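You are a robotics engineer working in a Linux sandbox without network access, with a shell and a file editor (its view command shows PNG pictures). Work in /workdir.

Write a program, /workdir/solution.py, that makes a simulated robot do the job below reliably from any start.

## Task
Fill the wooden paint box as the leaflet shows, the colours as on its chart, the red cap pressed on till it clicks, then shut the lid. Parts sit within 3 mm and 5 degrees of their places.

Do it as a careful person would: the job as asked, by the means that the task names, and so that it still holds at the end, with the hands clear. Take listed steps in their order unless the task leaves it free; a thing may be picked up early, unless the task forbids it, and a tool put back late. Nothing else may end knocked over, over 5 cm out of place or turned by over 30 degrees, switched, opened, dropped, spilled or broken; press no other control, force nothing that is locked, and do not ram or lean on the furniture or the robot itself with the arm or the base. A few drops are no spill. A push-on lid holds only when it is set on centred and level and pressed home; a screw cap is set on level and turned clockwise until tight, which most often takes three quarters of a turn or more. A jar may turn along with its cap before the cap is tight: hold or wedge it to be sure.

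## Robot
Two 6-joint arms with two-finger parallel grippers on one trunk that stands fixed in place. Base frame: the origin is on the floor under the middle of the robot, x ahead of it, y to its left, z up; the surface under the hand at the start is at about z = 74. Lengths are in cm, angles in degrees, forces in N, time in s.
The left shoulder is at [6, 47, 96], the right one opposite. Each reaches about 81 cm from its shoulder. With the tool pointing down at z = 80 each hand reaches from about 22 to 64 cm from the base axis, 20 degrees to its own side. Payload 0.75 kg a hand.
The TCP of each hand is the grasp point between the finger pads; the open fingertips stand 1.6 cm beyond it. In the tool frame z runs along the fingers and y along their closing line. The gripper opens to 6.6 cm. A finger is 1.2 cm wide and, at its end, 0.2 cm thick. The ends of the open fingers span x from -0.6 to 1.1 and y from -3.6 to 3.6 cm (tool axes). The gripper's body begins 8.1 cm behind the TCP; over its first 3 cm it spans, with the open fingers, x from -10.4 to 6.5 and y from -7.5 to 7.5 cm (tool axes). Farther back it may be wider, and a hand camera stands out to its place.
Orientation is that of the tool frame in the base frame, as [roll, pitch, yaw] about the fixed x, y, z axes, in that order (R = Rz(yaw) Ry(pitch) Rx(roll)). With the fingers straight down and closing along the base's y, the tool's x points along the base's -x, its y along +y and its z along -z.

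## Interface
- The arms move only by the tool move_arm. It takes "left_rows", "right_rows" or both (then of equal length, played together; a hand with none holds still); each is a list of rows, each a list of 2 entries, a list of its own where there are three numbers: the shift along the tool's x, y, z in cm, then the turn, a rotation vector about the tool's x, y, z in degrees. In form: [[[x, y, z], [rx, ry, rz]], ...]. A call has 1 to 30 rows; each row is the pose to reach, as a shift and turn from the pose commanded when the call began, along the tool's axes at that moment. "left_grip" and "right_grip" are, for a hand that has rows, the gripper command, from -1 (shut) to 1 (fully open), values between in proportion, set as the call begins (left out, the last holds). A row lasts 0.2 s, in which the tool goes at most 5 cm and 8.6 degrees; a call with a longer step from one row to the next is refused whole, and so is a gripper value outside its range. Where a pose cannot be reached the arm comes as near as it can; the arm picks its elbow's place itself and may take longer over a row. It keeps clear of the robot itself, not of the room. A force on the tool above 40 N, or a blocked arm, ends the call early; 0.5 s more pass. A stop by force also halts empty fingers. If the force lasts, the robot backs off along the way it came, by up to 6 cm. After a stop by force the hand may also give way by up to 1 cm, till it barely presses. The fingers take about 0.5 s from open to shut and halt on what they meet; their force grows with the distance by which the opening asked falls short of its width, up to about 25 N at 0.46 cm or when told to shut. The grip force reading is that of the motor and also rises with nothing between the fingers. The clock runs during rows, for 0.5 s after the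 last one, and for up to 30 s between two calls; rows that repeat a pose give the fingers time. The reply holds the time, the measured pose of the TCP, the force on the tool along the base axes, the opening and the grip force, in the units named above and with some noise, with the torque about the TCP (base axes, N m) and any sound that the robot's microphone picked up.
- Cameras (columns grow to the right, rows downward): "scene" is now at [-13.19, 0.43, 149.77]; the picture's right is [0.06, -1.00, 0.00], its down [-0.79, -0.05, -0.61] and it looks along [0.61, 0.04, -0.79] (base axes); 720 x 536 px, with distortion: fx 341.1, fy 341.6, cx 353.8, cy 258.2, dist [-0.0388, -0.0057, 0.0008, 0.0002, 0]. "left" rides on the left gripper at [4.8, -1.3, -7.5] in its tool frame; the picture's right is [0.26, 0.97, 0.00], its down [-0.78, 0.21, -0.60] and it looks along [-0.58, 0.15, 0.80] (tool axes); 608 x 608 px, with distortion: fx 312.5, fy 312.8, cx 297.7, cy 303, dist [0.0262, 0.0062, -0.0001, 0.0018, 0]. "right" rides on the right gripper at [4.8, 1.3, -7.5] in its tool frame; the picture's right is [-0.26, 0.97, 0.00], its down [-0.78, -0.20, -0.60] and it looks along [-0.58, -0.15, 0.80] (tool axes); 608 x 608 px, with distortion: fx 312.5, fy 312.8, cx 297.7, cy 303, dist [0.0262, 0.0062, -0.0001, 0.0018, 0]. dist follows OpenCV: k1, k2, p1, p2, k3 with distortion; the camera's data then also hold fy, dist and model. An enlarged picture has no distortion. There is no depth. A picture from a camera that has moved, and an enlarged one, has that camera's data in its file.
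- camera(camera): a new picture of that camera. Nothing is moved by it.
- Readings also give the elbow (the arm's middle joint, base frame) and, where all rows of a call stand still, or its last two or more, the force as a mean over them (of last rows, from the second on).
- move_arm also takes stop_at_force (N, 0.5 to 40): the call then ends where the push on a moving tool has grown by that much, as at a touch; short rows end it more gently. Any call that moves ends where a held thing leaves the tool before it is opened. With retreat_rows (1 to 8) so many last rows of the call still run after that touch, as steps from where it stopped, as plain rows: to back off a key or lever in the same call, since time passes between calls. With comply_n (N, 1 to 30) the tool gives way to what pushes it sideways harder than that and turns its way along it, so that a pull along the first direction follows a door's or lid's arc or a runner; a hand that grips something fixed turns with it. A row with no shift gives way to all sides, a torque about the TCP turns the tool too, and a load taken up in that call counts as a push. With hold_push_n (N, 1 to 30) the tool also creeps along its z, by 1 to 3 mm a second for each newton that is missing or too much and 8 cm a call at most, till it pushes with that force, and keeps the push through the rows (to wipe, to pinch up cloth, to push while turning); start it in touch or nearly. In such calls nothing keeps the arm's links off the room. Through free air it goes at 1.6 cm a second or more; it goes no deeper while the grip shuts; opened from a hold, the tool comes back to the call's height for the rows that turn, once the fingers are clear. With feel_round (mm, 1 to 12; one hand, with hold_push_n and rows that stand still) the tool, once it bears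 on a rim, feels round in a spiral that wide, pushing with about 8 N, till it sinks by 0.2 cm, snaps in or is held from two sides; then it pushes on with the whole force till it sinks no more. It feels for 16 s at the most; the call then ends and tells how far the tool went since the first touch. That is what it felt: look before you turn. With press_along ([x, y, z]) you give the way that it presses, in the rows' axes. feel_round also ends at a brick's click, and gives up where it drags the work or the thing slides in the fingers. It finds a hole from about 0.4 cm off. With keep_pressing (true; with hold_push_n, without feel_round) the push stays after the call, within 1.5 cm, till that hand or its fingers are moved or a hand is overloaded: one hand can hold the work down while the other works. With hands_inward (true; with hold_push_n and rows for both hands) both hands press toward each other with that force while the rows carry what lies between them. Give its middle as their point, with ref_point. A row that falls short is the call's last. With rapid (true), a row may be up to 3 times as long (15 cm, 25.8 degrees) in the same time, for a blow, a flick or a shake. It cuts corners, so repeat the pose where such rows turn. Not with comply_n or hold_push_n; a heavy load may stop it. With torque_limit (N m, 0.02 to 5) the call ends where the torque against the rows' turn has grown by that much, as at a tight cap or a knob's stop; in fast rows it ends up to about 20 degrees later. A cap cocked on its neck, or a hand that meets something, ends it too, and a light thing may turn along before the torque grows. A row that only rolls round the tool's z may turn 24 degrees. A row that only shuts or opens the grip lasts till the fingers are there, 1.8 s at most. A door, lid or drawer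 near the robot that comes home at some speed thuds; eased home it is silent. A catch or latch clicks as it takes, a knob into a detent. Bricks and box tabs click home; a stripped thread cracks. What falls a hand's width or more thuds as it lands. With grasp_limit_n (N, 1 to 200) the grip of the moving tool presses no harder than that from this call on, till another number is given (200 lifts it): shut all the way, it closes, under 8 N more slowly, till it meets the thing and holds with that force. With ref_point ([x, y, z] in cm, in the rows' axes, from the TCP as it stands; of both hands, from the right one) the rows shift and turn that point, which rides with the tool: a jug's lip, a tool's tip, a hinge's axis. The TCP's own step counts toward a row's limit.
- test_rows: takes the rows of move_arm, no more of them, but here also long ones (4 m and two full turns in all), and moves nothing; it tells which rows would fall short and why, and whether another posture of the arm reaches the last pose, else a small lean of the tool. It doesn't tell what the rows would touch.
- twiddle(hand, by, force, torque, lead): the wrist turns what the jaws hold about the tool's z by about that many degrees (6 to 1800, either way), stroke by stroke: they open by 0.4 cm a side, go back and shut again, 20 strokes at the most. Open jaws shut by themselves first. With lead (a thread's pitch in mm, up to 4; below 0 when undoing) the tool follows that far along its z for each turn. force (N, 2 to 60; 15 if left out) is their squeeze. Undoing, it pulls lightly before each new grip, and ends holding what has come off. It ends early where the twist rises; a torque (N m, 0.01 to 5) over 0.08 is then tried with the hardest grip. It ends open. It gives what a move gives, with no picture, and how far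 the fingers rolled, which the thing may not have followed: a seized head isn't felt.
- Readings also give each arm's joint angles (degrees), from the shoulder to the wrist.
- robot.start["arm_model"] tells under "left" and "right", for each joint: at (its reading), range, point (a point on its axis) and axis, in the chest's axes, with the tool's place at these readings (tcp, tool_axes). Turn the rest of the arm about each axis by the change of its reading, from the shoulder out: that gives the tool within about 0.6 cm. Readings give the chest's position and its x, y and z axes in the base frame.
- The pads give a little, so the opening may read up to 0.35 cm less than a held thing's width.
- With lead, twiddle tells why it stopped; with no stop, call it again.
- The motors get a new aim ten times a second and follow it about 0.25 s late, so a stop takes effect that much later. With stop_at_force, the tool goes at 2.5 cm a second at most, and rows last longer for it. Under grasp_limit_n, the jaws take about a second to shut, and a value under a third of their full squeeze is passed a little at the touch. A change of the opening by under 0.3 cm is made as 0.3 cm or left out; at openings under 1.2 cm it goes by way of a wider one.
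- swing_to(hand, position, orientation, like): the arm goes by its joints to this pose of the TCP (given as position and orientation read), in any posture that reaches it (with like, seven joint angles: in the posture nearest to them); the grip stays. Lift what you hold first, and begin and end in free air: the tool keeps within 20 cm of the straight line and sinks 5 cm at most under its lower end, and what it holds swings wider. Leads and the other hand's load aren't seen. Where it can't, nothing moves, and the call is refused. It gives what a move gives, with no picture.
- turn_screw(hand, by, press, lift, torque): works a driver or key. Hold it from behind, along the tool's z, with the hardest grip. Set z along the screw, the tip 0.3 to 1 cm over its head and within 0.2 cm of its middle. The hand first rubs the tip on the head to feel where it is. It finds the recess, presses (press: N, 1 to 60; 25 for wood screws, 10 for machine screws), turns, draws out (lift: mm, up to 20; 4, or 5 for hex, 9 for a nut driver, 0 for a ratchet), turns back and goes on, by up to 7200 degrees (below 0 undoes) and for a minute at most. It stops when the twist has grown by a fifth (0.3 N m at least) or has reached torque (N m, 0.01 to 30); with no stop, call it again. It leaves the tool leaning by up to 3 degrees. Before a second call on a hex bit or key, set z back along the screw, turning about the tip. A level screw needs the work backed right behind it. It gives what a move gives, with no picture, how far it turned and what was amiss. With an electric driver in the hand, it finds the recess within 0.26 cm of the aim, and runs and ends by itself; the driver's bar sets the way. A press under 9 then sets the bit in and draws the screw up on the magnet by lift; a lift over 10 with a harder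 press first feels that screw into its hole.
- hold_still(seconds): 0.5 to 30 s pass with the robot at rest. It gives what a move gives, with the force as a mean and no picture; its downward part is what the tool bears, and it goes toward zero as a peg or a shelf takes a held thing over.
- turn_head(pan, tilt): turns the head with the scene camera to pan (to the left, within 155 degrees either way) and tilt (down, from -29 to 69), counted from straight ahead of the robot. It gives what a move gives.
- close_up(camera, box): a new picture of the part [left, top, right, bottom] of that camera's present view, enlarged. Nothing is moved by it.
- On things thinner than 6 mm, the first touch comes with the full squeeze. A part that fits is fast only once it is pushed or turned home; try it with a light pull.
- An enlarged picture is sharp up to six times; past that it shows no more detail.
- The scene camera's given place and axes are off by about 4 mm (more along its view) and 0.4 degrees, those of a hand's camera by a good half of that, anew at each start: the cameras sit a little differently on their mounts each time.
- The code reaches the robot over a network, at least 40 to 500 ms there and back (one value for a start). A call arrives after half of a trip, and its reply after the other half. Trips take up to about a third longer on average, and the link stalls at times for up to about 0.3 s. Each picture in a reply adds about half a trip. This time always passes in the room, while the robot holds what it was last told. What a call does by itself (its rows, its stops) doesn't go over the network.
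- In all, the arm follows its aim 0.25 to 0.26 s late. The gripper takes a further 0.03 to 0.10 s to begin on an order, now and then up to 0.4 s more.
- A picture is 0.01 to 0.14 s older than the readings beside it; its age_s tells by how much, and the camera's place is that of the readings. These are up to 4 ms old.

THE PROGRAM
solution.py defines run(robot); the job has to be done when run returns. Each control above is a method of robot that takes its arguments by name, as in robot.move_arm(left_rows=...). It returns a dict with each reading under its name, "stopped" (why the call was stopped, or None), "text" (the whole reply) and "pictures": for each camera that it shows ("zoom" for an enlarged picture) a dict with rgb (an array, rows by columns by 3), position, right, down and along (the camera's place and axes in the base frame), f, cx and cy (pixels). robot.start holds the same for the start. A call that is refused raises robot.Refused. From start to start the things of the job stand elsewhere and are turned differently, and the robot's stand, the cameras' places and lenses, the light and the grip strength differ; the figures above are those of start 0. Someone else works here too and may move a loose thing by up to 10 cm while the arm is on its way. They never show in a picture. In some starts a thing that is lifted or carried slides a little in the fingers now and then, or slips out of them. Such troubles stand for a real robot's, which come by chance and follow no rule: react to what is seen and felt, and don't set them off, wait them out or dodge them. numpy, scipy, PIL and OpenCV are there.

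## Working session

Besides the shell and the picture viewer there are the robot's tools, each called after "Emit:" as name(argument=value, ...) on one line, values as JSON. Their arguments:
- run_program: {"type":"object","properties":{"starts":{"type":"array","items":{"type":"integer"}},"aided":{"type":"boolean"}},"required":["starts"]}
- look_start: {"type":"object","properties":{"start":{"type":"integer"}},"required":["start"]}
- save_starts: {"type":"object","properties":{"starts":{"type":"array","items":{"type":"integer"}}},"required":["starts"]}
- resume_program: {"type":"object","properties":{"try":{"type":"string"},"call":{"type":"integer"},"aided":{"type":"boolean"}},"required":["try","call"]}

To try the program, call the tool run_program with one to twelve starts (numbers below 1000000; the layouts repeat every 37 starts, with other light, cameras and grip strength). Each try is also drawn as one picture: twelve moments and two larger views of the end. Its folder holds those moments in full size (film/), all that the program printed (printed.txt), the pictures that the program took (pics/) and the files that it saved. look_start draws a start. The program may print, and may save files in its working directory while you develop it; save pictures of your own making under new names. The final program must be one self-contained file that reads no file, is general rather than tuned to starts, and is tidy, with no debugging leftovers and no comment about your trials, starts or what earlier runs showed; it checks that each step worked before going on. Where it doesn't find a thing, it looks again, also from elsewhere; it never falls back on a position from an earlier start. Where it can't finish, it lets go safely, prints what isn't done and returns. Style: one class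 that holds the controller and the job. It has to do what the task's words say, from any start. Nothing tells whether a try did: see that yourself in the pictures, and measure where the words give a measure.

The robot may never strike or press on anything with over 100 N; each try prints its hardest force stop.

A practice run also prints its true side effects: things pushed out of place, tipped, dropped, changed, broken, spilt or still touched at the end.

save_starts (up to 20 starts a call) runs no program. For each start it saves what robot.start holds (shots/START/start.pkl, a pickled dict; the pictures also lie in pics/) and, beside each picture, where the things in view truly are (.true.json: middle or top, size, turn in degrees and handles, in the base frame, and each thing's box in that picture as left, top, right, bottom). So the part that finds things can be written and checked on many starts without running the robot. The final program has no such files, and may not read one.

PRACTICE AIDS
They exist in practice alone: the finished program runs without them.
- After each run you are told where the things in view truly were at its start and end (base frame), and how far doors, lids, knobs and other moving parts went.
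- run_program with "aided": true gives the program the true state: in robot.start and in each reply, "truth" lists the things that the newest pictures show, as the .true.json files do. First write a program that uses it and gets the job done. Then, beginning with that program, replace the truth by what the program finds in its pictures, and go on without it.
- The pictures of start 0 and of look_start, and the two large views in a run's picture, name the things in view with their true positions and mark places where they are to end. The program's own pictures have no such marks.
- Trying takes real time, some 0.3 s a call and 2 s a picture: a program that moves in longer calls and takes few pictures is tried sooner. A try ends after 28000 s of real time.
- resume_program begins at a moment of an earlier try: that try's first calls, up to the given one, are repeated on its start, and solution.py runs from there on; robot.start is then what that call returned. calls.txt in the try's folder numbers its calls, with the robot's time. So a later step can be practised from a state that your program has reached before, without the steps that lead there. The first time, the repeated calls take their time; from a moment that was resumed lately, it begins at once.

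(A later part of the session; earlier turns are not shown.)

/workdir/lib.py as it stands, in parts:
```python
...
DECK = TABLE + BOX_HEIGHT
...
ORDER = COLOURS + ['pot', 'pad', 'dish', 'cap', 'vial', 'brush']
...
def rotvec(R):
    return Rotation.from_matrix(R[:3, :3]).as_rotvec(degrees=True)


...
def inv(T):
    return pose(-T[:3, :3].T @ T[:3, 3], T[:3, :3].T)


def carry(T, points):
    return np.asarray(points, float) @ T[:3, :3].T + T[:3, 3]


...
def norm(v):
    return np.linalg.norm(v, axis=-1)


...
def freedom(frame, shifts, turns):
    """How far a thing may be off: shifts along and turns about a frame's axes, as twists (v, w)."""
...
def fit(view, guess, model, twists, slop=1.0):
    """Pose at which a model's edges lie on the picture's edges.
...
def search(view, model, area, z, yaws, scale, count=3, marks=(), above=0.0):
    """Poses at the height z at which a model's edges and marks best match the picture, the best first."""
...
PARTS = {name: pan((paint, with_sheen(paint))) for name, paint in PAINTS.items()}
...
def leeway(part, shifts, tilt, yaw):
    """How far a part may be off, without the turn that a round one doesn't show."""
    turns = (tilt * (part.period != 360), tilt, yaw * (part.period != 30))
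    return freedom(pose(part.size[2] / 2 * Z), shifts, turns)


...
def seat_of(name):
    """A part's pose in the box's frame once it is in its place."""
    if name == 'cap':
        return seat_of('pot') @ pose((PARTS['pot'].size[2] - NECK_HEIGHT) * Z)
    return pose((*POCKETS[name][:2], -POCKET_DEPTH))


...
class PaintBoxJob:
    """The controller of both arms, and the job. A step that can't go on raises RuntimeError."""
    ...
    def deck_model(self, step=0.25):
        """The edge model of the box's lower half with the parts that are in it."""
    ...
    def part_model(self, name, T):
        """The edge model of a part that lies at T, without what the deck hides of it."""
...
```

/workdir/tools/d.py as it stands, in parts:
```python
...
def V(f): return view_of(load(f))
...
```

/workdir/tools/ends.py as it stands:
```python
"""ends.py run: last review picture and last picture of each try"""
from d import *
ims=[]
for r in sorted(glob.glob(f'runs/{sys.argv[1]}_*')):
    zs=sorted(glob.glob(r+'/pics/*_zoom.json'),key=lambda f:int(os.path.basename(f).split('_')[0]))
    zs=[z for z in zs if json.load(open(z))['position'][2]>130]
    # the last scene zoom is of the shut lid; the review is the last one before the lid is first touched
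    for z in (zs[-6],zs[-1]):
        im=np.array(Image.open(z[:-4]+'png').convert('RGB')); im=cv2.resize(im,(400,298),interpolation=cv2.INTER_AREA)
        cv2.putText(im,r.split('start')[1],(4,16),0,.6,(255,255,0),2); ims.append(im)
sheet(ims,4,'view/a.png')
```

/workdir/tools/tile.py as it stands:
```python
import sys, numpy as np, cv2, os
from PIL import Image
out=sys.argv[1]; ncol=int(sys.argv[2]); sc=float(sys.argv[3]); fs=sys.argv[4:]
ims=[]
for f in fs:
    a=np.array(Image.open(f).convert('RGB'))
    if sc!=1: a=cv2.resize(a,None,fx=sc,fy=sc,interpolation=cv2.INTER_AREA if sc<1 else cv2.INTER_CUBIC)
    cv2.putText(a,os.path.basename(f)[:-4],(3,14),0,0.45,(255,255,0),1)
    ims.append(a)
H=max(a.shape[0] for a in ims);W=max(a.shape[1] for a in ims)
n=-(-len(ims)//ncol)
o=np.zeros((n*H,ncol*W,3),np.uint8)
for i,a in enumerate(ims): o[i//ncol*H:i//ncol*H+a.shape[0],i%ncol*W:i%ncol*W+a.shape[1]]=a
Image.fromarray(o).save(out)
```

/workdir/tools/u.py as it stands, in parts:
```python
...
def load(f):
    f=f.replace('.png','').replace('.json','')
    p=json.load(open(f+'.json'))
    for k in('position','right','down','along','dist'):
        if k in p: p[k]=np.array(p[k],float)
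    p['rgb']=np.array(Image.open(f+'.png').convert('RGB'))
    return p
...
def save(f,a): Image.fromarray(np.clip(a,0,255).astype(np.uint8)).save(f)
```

```bash
cd /workdir; python3 tools/ends.py 048 && python3 tools/tile.py view/a.png 1 0.85 view/a.png; head -3 runs/048_start145726/calls.txt | cut -c1-200; for r in runs/048_*; do echo $r $(grep -ciE "left the tool" $r/calls.txt) $(grep -oiE "snap|click|thud|crack" $r/calls.txt | sort | uniq -c | tr '\n' ' '); done; cat > tools/meas.py <<'E'
from d import *
from multiprocessing import Pool
def one(r):
    zs=sorted(glob.glob(r+'/pics/*_zoom.json'),key=lambda f:int(os.path.basename(f).split('_')[0]))
    zs=[z for z in zs if json.load(open(z))['position'][2]>130]
    class R: start=pickle.load(open('shots/8/start.pkl','rb'))
    j=PaintBoxJob(R()); j.placed=list(ORDER); v=V(zs[-6][:-5])
    gs=search(v,j.deck_model(.7),(30,55,-18,16),DECK,np.arange(240,285,2),4)
    box=max((fit(v,g.pose,j.deck_model(),freedom(np.eye(4),(.3,.3,0),(0,0,2))) for g in gs),key=lambda f:f.count).pose; j.box=box
    out=[]
    for n in ORDER:
        if n=='pot': continue
        p=PARTS[n]; seat=box@seat_of(n); f=fit(v,seat,j.part_model(n,seat),leeway(p,(.25,.25,.05),2,4)); d=inv(seat)@f.pose
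        m=p.size[2]/2*Z; out.append((norm((carry(d,m)-m)[:2]),norm(rotvec(d)),f.met,n))
    a=max(out); b=max(out,key=lambda o:o[1]); c=min(out,key=lambda o:o[2])
    print(r[5:],'worst shift %.2f %s | turn %.1f %s | least match %.2f %s'%(a[0],a[3],b[1],b[3],c[2],c[3]),flush=True)
if __name__=='__main__':
    cv2.setNumThreads(1)
    with Pool(2) as p: p.map(one,sorted(glob.glob(f'runs/{sys.argv[1]}_*')),1)
E
OMP_NUM_THREADS=1 python3 tools/meas.py 048
```

```text
1 0.8 s swing_to
2 4.3 s move_arm
3 5.2 s swing_to
runs/048_start145726 0
runs/048_start209620 0
runs/048_start450745 0
runs/048_start561784 0
runs/048_start601518 0
runs/048_start658210 0
runs/048_start669832 0
runs/048_start734236 0
runs/048_start792443 0
runs/048_start830134 0
runs/048_start867114 0
runs/048_start902337 0
048_start145726 worst shift 0.21 vial | turn 2.8 vial | least match 0.56 brush
048_start209620 worst shift 0.17 dish | turn 2.8 dish | least match 0.60 vial
048_start450745 worst shift 0.23 brush | turn 2.2 cap | least match 0.62 brush
048_start561784 worst shift 0.19 brush | turn 1.6 cap | least match 0.62 brush
048_start601518 worst shift 0.43 brush | turn 1.5 cap | least match 0.67 brush
048_start658210 worst shift 0.24 brush | turn 3.2 vial | least match 0.65 brush
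048_start669832 worst shift 0.27 brush | turn 1.6 dish | least match 0.68 brush
048_start734236 worst shift 0.25 pad | turn 2.6 vial | least match 0.57 brush
048_start792443 worst shift 0.24 brush | turn 1.9 brush | least match 0.58 brush
048_start830134 worst shift 0.20 vial | turn 3.1 vial | least match 0.65 brush
048_start867114 worst shift 0.54 brush | turn 3.6 vial | least match 0.62 vial
048_start902337 worst shift 0.18 brush | turn 1.7 yellow | least match 0.69 brush
```

View /workdir/view/a.png

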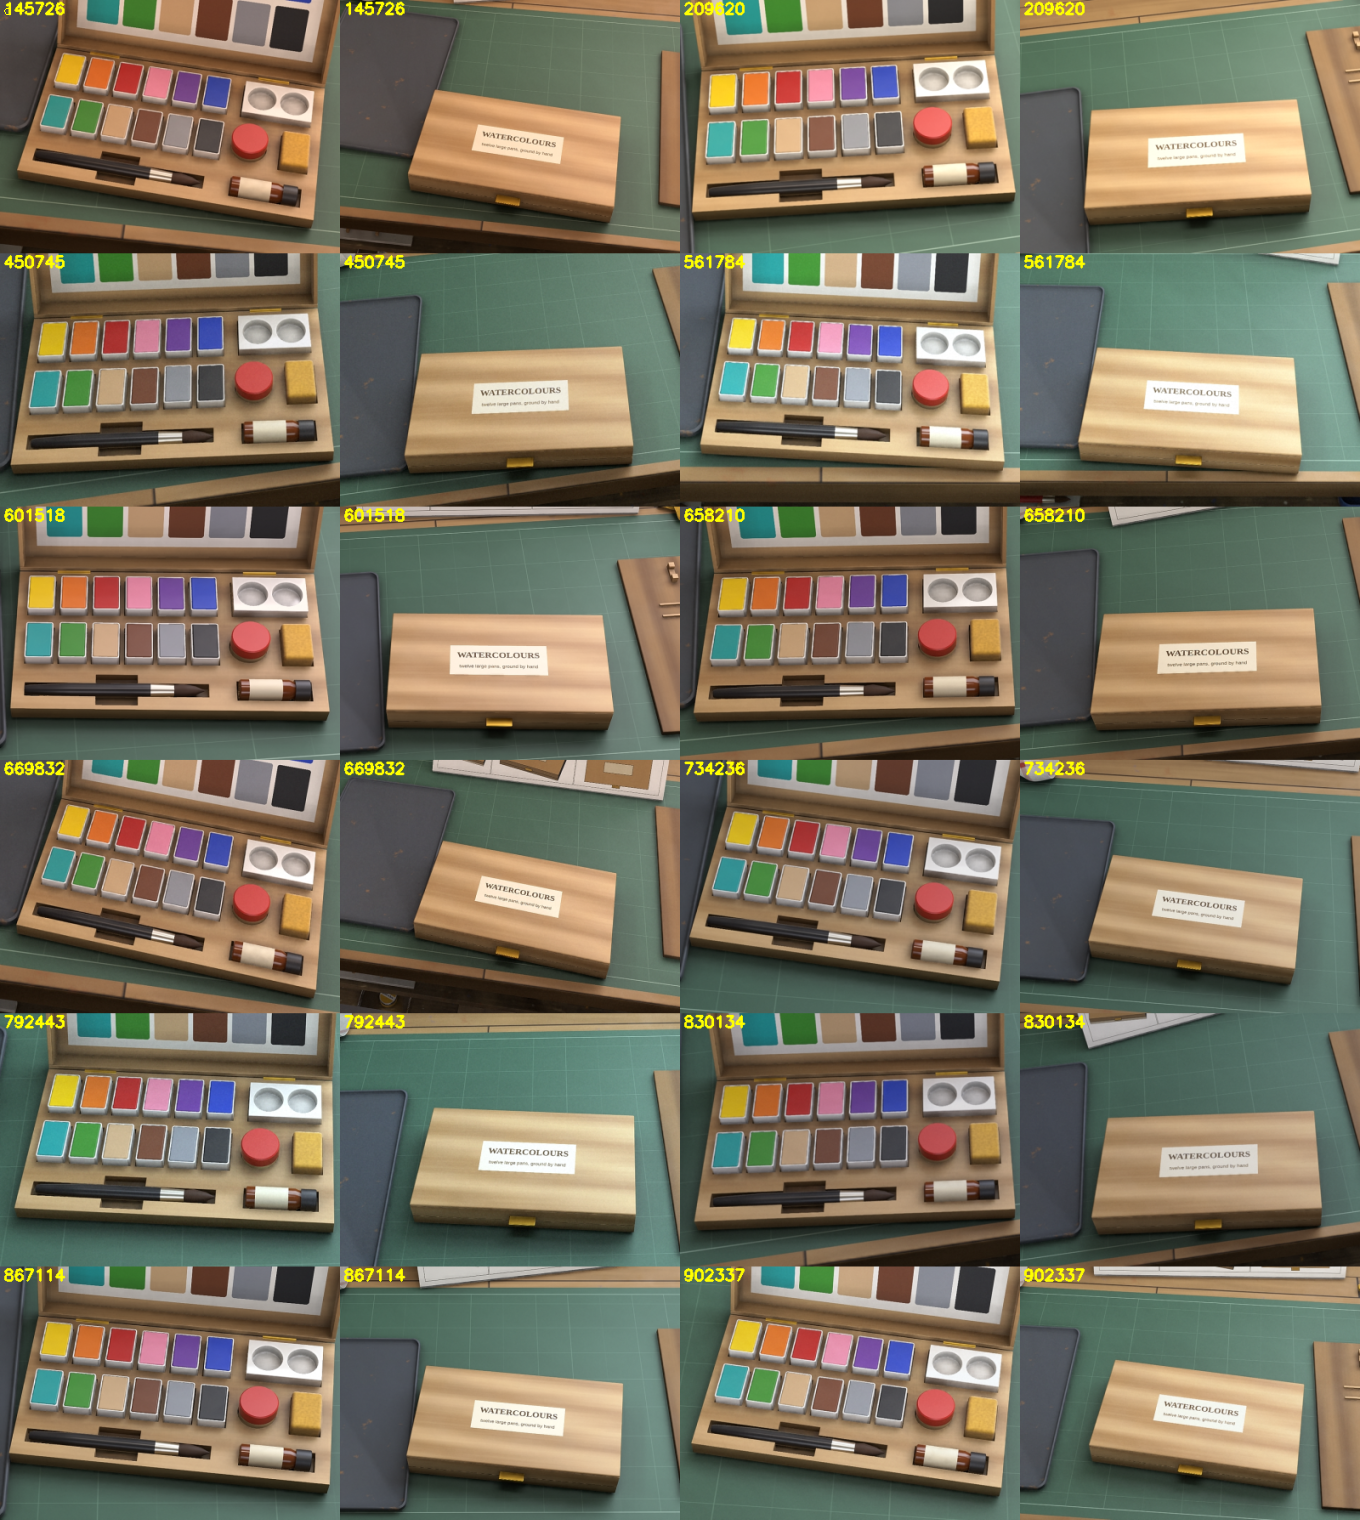

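```bash
cd /workdir && cat tools/meas.py && ls runs/048_start601518 runs/048_start601518/film && ls runs/048_start601518/pics | tail -30 && ls runs/048_start867114/pics | tail -30
```

```text
from d import *
from multiprocessing import Pool
def one(r):
    zs=sorted(glob.glob(r+'/pics/*_zoom.json'),key=lambda f:int(os.path.basename(f).split('_')[0]))
    zs=[z for z in zs if json.load(open(z))['position'][2]>130]
    class R: start=pickle.load(open('shots/8/start.pkl','rb'))
    j=PaintBoxJob(R()); j.placed=list(ORDER); v=V(zs[-6][:-5])
    gs=search(v,j.deck_model(.7),(30,55,-18,16),DECK,np.arange(240,285,2),4)
    box=max((fit(v,g.pose,j.deck_model(),freedom(np.eye(4),(.3,.3,0),(0,0,2))) for g in gs),key=lambda f:f.count).pose; j.box=box
    out=[]
    for n in ORDER:
        if n=='pot': continue
        p=PARTS[n]; seat=box@seat_of(n); f=fit(v,seat,j.part_model(n,seat),leeway(p,(.25,.25,.05),2,4)); d=inv(seat)@f.pose
        m=p.size[2]/2*Z; out.append((norm((carry(d,m)-m)[:2]),norm(rotvec(d)),f.met,n))
    a=max(out); b=max(out,key=lambda o:o[1]); c=min(out,key=lambda o:o[2])
    print(r[5:],'worst shift %.2f %s | turn %.1f %s | least match %.2f %s'%(a[0],a[3],b[1],b[3],c[2],c[3]),flush=True)
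if __name__=='__main__':
    cv2.setNumThreads(1)
    with Pool(2) as p: p.map(one,sorted(glob.glob(f'runs/{sys.argv[1]}_*')),1)
runs/048_start601518:
calls.txt
film
film.png
pics
printed.txt
solution.py

runs/048_start601518/film:
00_0s.png
01_32s.png
02_77s.png
03_136s.png
04_260s.png
05_365s.png
06_504s.png
07_691s.png
08_896s.png
09_1108s.png
10_1295s.png
11_1461s.png
816_zoom.json
816_zoom.png
834_zoom.json
834_zoom.png
838_zoom.json
838_zoom.png
841_zoom.json
841_zoom.png
849_zoom.json
849_zoom.png
863_zoom.json
863_zoom.png
865_zoom.json
865_zoom.png
866_zoom.json
866_zoom.png
867_zoom.json
867_zoom.png
870_right.json
870_right.png
885_right.json
885_right.png
901_zoom.json
901_zoom.png
902_zoom.json
902_zoom.png
903_zoom.json
903_zoom.png
904_zoom.json
904_zoom.png
835_zoom.json
835_zoom.png
838_zoom.json
838_zoom.png
841_zoom.json
841_zoom.png
844_zoom.json
844_zoom.png
849_zoom.json
849_zoom.png
852_zoom.json
852_zoom.png
856_zoom.json
856_zoom.png
860_zoom.json
860_zoom.png
862_zoom.json
862_zoom.png
865_right.json
865_right.png
880_right.json
880_right.png
898_zoom.json
898_zoom.png
899_zoom.json
899_zoom.png
900_zoom.json
900_zoom.png
901_zoom.json
901_zoom.png
```

```bash
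cd /workdir && wc -l solution.py && grep -n "brush" solution.py
```

```text
2041 solution.py
47:ORDER = COLOURS + ['pot', 'pad', 'dish', 'cap', 'vial', 'brush']
51:               vial=(9.0, -5.55, 6.4, 1.95), brush=(-4.5, -5.55, 15.8, 1.35))
536:    shapes = {name: rectangle(*POCKETS[name]) for name in POCKETS if name not in ('pot', 'brush')}
537:    a, b, c, d = rectangle(*POCKETS['brush'])
539:    shapes['brush'] = [a, (e[0], a[1]), e, f, (f[0], a[1]), b, c, (g[0], c[1]), g, h, (h[0], c[1]), d]
772:PARTS['brush'] = Record(size=(15.4, 1.15, 1.15), period=360, azimuths=LONG, pinch=0.3, force=200, bite=0.65, play=0.2,
1602:        """Poses where a part may be put down on its way: astride the brush's slot, and some on the bare mat."""
```

```bash
cd /workdir && cat tools/tile.py && python tools/tile.py view/a.png 3 0.8 runs/048_start601518/pics/{849,863,865,866,867}_zoom.png runs/048_start601518/pics/870_right.png && python tools/tile.py view/b.png 3 0.8 runs/048_start867114/pics/{849,852,856,860,862}_zoom.png runs/048_start867114/pics/865_right.png; tail -70 runs/048_start601518/calls.txt | cut -c1-160
```

```text
import sys, numpy as np, cv2, os
from PIL import Image
out=sys.argv[1]; ncol=int(sys.argv[2]); sc=float(sys.argv[3]); fs=sys.argv[4:]
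ims=[]
for f in fs:
    a=np.array(Image.open(f).convert('RGB'))
    if sc!=1: a=cv2.resize(a,None,fx=sc,fy=sc,interpolation=cv2.INTER_AREA if sc<1 else cv2.INTER_CUBIC)
    cv2.putText(a,os.path.basename(f)[:-4],(3,14),0,0.45,(255,255,0),1)
    ims.append(a)
H=max(a.shape[0] for a in ims);W=max(a.shape[1] for a in ims)
n=-(-len(ims)//ncol)
o=np.zeros((n*H,ncol*W,3),np.uint8)
for i,a in enumerate(ims): o[i//ncol*H:i//ncol*H+a.shape[0],i%ncol*W:i%ncol*W+a.shape[1]]=a
Image.fromarray(o).save(out)
778 1318.7 s hold_still
779 1319.0 s close_up
780 1327.3 s move_arm
781 1328.3 s move_arm
782 1329.5 s hold_still
783 1329.7 s close_up
784 1331.4 s move_arm
785 1332.6 s hold_still
786 1332.8 s close_up
787 1334.3 s move_arm
788 1335.6 s move_arm
789 1336.5 s move_arm
790 1338.1 s move_arm
791 1339.6 s move_arm
792 1346.0 s move_arm
793 1347.2 s hold_still
794 1347.5 s close_up
795 1349.6 s move_arm
796 1351.4 s move_arm
797 1352.8 s move_arm
798 1354.3 s move_arm
799 1356.7 s move_arm
800 1357.6 s move_arm
801 1358.8 s move_arm
802 1359.7 s move_arm
803 1361.5 s move_arm
804 1363.7 s move_arm
805 1364.6 s move_arm
806 1365.8 s hold_still
807 1366.2 s close_up
808 1372.8 s move_arm
809 1373.0 s close_up
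810 1376.8 s close_up
811 1381.2 s close_up
812 1389.8 s move_arm
813 1392.5 s hold_still
814 1392.7 s camera
815 1394.2 s move_arm
816 1395.1 s move_arm
817 1396.2 s move_arm
818 1397.3 s move_arm
819 1399.3 s move_arm
820 1403.0 s move_arm
821 1405.8 s move_arm
822 1408.5 s move_arm
823 1409.8 s move_arm
824 1410.8 s move_arm
825 1412.3 s move_arm
826 1413.9 s move_arm
827 1415.4 s move_arm
828 1416.6 s hold_still
829 1416.8 s camera
830 1418.0 s move_arm
831 1420.0 s move_arm
832 1420.9 s move_arm
833 1424.7 s move_arm
834 1427.4 s move_arm
835 1430.1 s move_arm
836 1432.9 s move_arm
837 1435.6 s move_arm
838 1438.4 s move_arm
839 1440.1 s move_arm
840 1441.0 s move_arm
841 1442.5 s move_arm
842 1444.1 s move_arm
843 1449.1 s move_arm
844 1449.3 s close_up
845 1453.2 s close_up
846 1457.2 s close_up
847 1460.6 s close_up
```

View /workdir/view/a.png

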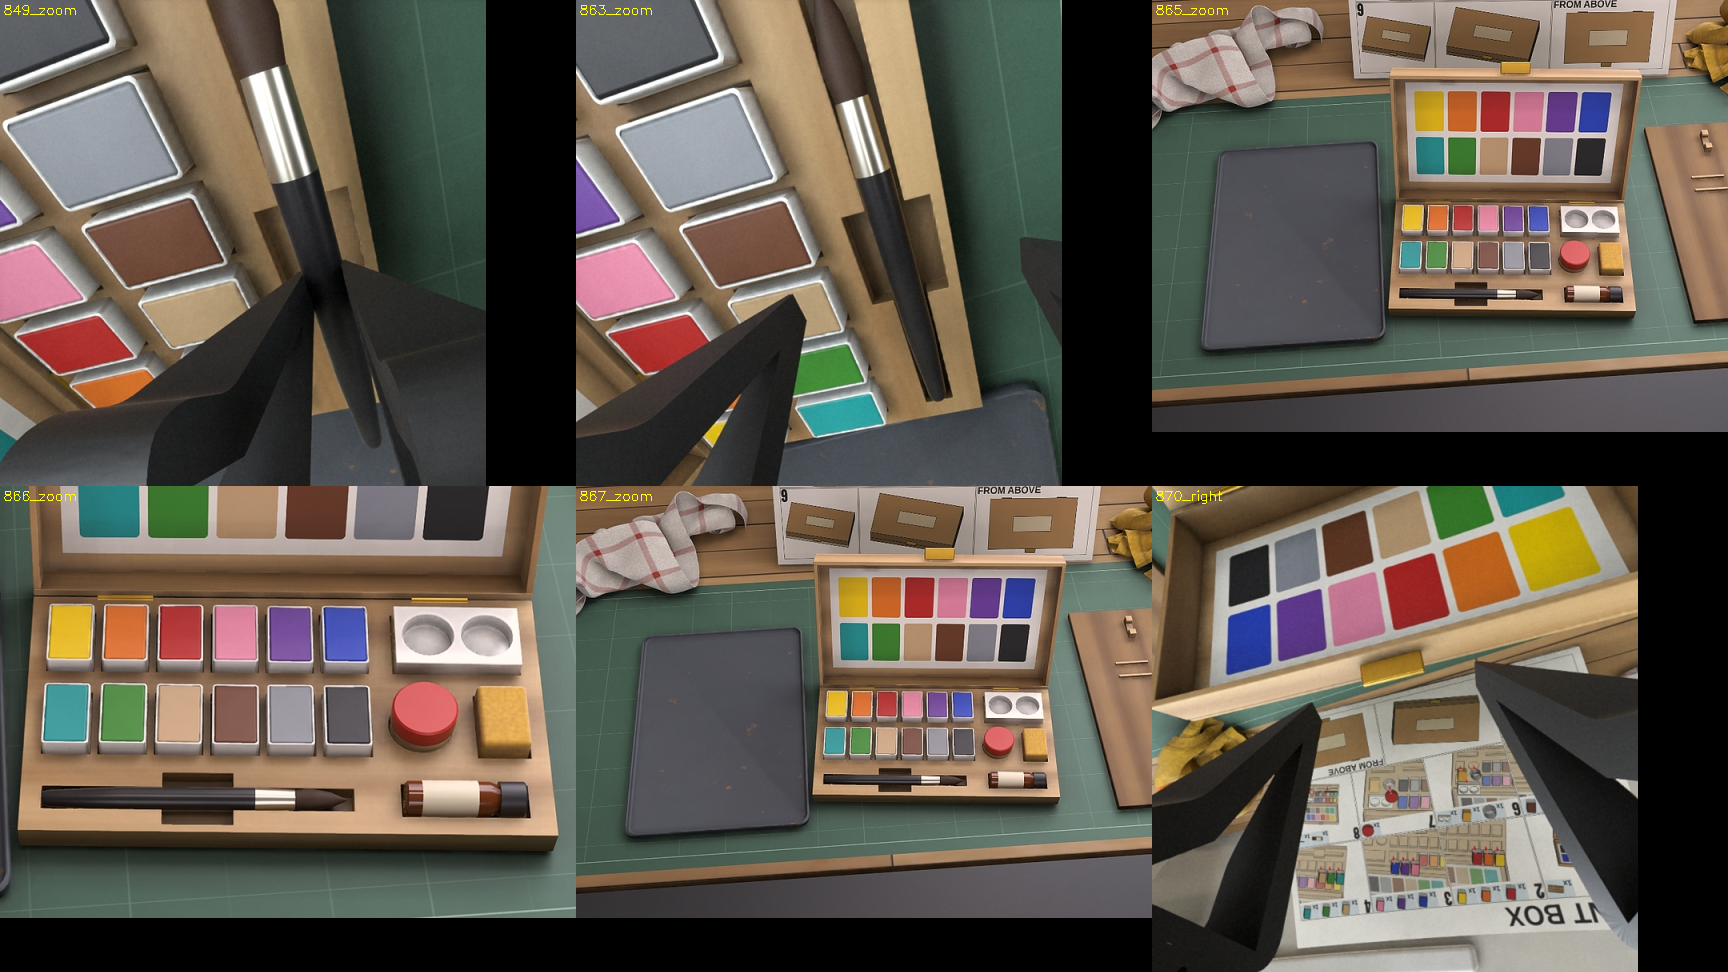

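View /workdir/view/b.png

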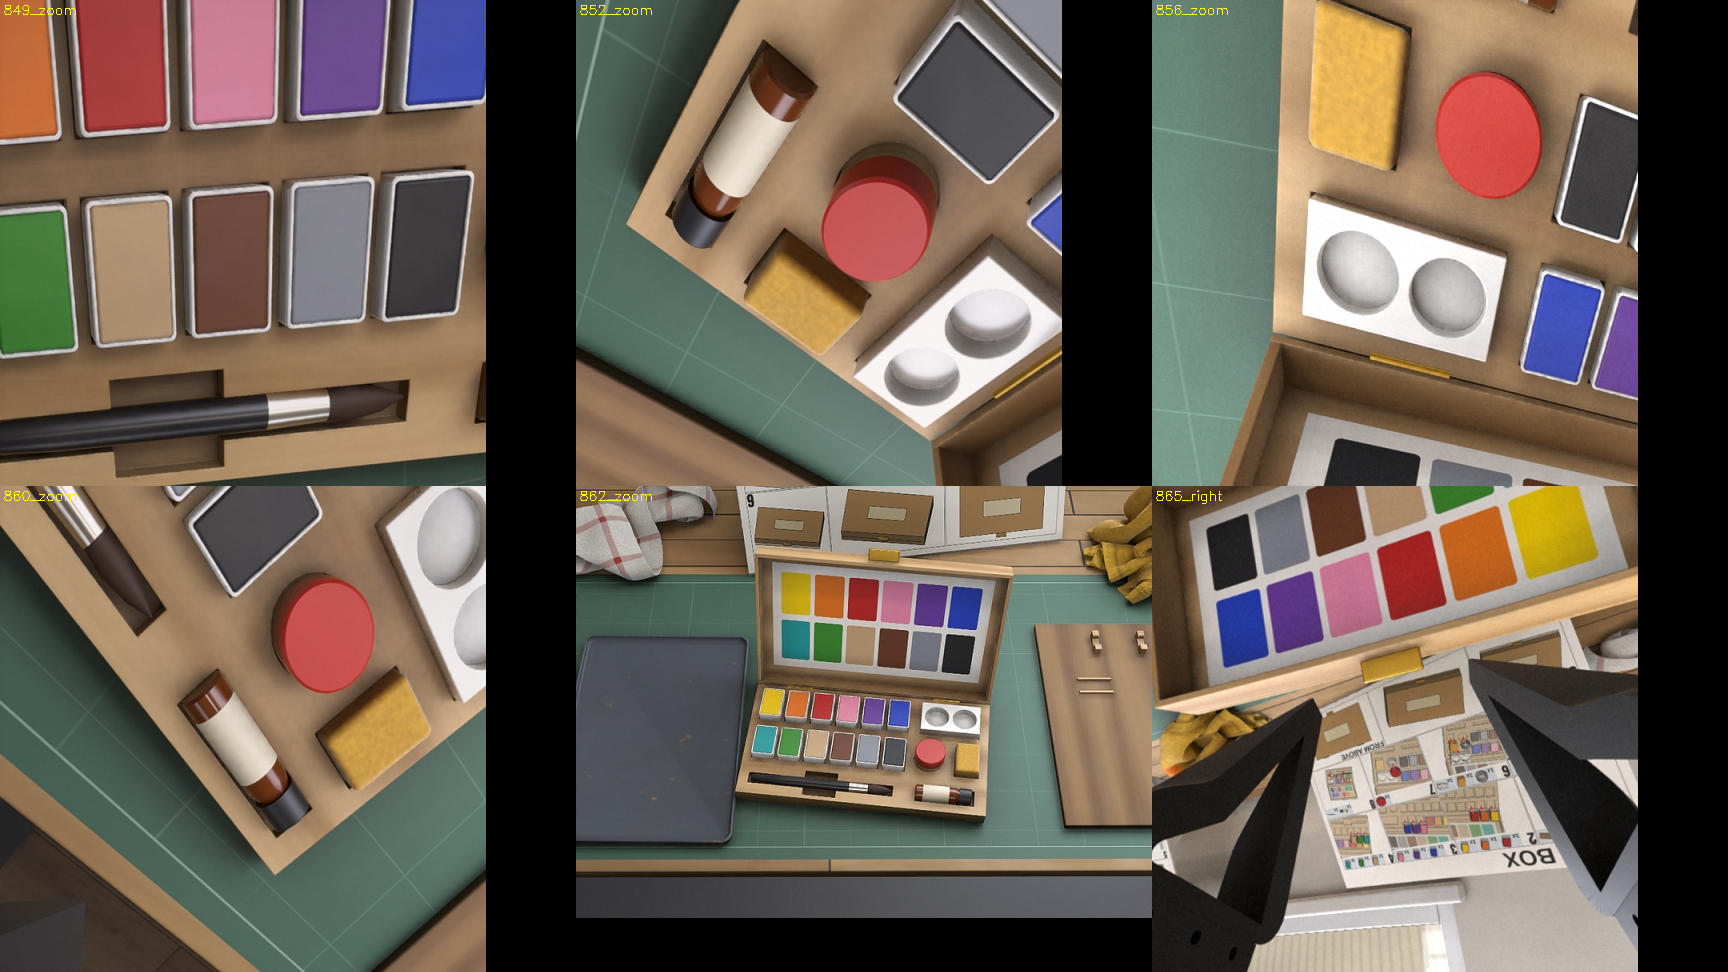

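```bash
cd /workdir && cat > tools/brush.py <<'EOF'
from d import *
from PIL import Image
rows=[]
for r in sys.argv[1:]:
    zs=sorted(glob.glob(r+'/pics/*_zoom.json'),key=lambda f:int(os.path.basename(f).split('_')[0]))
    zs=[z for z in zs if json.load(open(z))['position'][2]>130]
    class R: start=pickle.load(open('shots/8/start.pkl','rb'))
    j=PaintBoxJob(R()); j.placed=list(ORDER); v=V(zs[-6][:-5])
    gs=search(v,j.deck_model(.7),(30,55,-18,16),DECK,np.arange(240,285,2),4)
    box=max((fit(v,g.pose,j.deck_model(),freedom(np.eye(4),(.3,.3,0),(0,0,2))) for g in gs),key=lambda f:f.count).pose; j.box=box
    p=PARTS['brush']; seat=box@seat_of('brush'); f=fit(v,seat,j.part_model('brush',seat),leeway(p,(.25,.25,.05),2,4)); d=inv(seat)@f.pose
    print(r,zs[-6],'shift in the brush frame',d[:3,3].round(2),'turn',rotvec(d).round(1),'met',f.met)
    im=np.array(Image.open(zs[-6][:-5]+'.png').convert('RGB'))
    meta=json.load(open(zs[-6]))
    z=seat_of('brush')[2,3]+p.size[2]/2
    print('axis height',z,'seat',seat_of('brush').round(2))
    us=np.arange(-13.4,4.4,0.01); ws=np.arange(-4.3,-6.9,-0.01)
    U,W=np.meshgrid(us,ws); P=np.stack([U,W,np.full_like(U,z),np.ones_like(U)],-1).reshape(-1,4)@box.T
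    q=P[:,:3]-np.array(meta['position']); a=q@np.array(meta['along'])
    x=(meta['cx']+meta['f']*(q@np.array(meta['right']))/a).reshape(U.shape).astype('f4'); y=(meta['cy']+meta['f']*(q@np.array(meta['down']))/a).reshape(U.shape).astype('f4')
    o=cv2.remap(im,x,y,cv2.INTER_CUBIC); o=(255*(o/255.)**.6).astype('u1')
    for u,c in ((-12.4,(0,255,0)),(3.4,(0,255,0)),(-12.2,(0,255,255)),(3.2,(0,255,255))):
        k=int(round((u+13.4)*100)); o[:60,k]=c; o[-60:,k]=c
    rows.append(o)
Image.fromarray(np.vstack(rows)).save('view/a.png')
EOF
python tools/brush.py runs/048_start601518 runs/048_start867114 runs/048_start561784; sed -n 765,790p solution.py
```

```text
runs/048_start601518 runs/048_start601518/pics/866_zoom.json shift in the brush frame [-0.11 -0.41 -0.01] turn [ 0.  -0.1 -0.1] met 0.6713286713286714
axis height -0.2250000000000001 seat [[ 1.    0.    0.   -4.5 ]
 [ 0.    1.    0.   -5.55]
 [ 0.    0.    1.   -0.8 ]
 [ 0.    0.    0.    1.  ]]
runs/048_start867114 runs/048_start867114/pics/835_zoom.json shift in the brush frame [ 0.27 -0.46 -0.01] turn [0.  0.3 0.4] met 0.676056338028169
axis height -0.2250000000000001 seat [[ 1.    0.    0.   -4.5 ]
 [ 0.    1.    0.   -5.55]
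 [ 0.    0.    1.   -0.8 ]
 [ 0.    0.    0.    1.  ]]
runs/048_start561784 runs/048_start561784/pics/833_zoom.json shift in the brush frame [-0.09  0.17  0.01] turn [-0.   0.6 -0.8] met 0.6197183098591549
axis height -0.2250000000000001 seat [[ 1.    0.    0.   -4.5 ]
 [ 0.    1.    0.   -5.55]
 [ 0.    0.    1.   -0.8 ]
 [ 0.    0.    0.    1.  ]]
                      marks=on_top(RED, (1, 0, 1), (-0.5, 0.9, 1), (-0.5, -0.9, 1)) + round_about(RED, (3.3, 3.3, 1.0)),
                      edges=solid([(0, 0, 0), (1.655, 0, 0), (1.655, 0.92, 0), (1.56, 1.02, 0.1), (0, 1.02, 0)]))
PARTS['vial'] = Record(size=(6.0, 1.8, 1.8), period=360, azimuths=LONG, pinch=0.6, force=200, bite=0.55, play=0.2,
                       marks=on_top(CREAM, (-1.6, 0, 1.7), (0, 0, 1.7)) + on_top(STEEL, (2.4, 0, 1.7)),
                       edges=solid([(0, -3, 0), (0.79, -3, 0), (0.91, -2.85, 0), (0.92, -2.21, 1), (0.92, 0.61, 0),
                                    (0.9, 1.1, 0), (0.77, 1.69, -1), (0.89, 1.69, -1), (0.89, 2.93, -1), (0.82, 3, -1),
                                    (0, 3, 0)], frame=lying(0.9)))
PARTS['brush'] = Record(size=(15.4, 1.15, 1.15), period=360, azimuths=LONG, pinch=0.3, force=200, bite=0.65, play=0.2,
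                        marks=on_top(BLACK, (-3, 0, 0.6), (2, 0, 0.6)) + on_top(WHITE + CREAM, (4, 0, 0.9))
                        + on_top(((82, 63, 54),), (6, 0, 0.6)),
                        edges=solid([(0, -7.7, -1), (0.37, -7.7, -1), (0.52, -5, -1), (0.56, -2, -1), (0.58, 2.97, 0),
                                     (0.53, 5, -1), (0.5, 5.9, -1), (0.29, 6.8, -1), (0.03, 7.7, 0)],
                                    frame=lying(0.575), step=0.15))


def marks_at(part, T):
    """The marks of a part that lies at T, darker where they face away from the sky."""
    marks = []
    for point, normal, colours in part.marks:
        light = 1.0 if T[2, :3] @ normal > 0.6 else 0.55
        marks.append((carry(T, point), T[:3, :3] @ normal, tuple(tuple(light * np.array(c)) for c in colours)))
    return marks


def discord(view, part, T):
    """How far the picture's colours are from those of the marks of a part that lies at T."""
```

View /workdir/view/a.png

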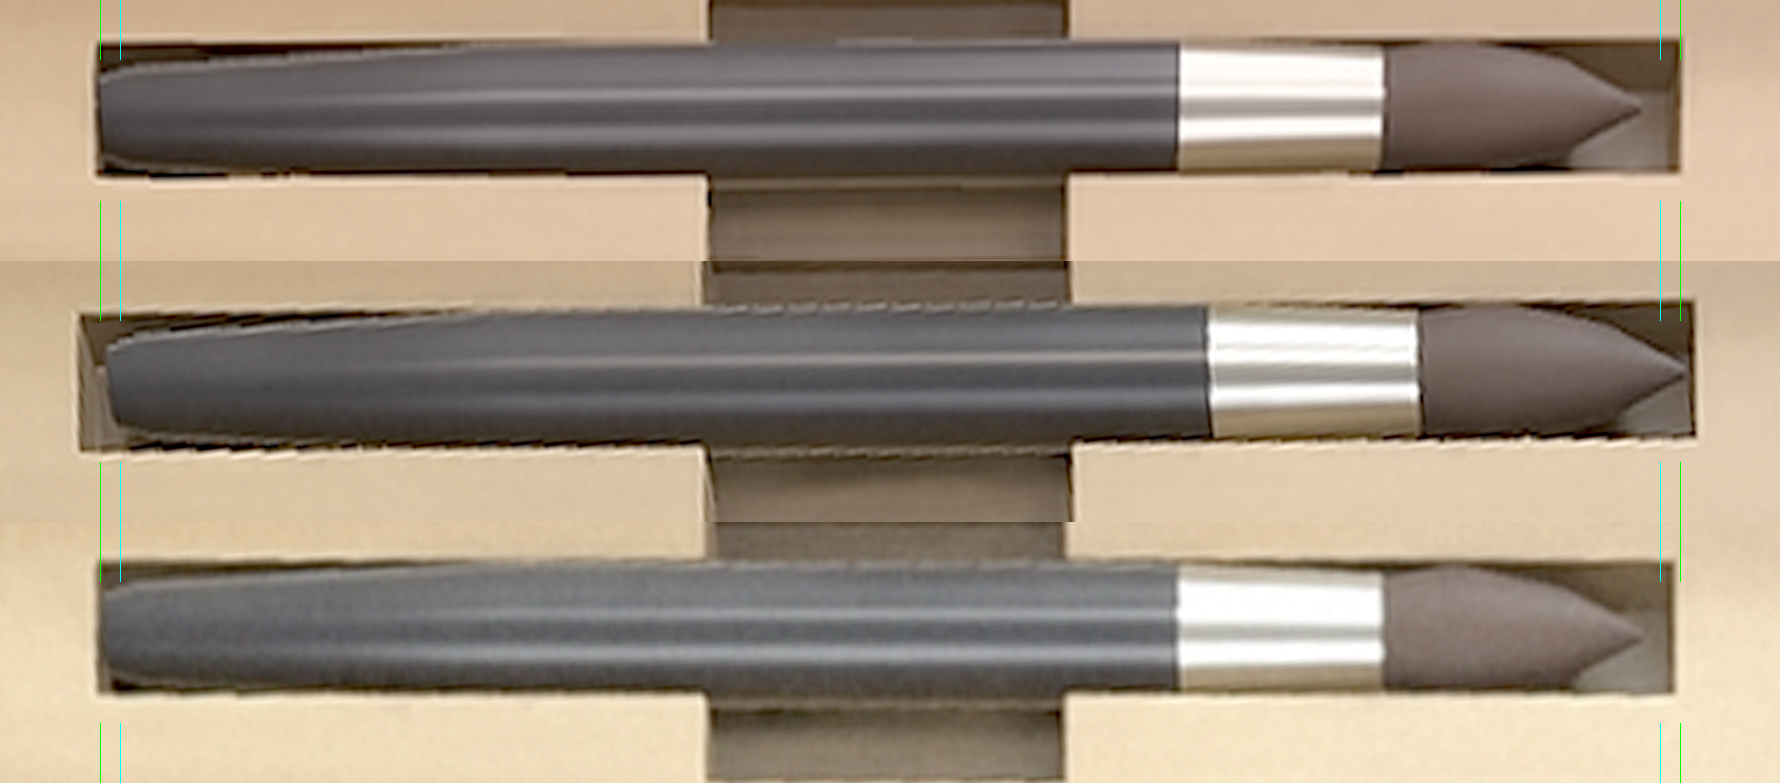

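```bash
cd /workdir && for r in runs/048_*; do cmp solution.py $r/solution.py && echo "$r same: $(tr '\n' '|' < $r/printed.txt | cut -c1-260)"; done; grep -nE "open\(|pickle|truth|imwrite|np\.load|np\.save" solution.py; grep -n "^import\|^from\|^class \|^def run" solution.py
```

```text
runs/048_start145726 same: Trying again: the fingers did not get round the beige.|The paint box is filled and shut.|
runs/048_start209620 same: The paint box is filled and shut.|
runs/048_start450745 same: Trying again: the orange has moved.|The paint box is filled and shut.|
runs/048_start561784 same: The paint box is filled and shut.|
runs/048_start601518 same: The paint box is filled and shut.|
runs/048_start658210 same: The paint box is filled and shut.|
runs/048_start669832 same: The paint box is filled and shut.|
runs/048_start734236 same: The paint box is filled and shut.|
runs/048_start792443 same: The paint box is filled and shut.|
runs/048_start830134 same: Trying again: the cap is not where it was.|The paint box is filled and shut.|
runs/048_start867114 same: Trying again: the yellow has moved.|The paint box is filled and shut.|
runs/048_start902337 same: Trying again: the yellow is not where it was.|The paint box is filled and shut.|
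7:from copy import copy
8:from itertools import product
9:from types import SimpleNamespace as Record
11:import cv2
12:import numpy as np
13:from scipy.optimize import least_squares
14:from scipy.spatial.transform import Rotation
918:class PaintBoxJob:
2040:def run(robot):
```

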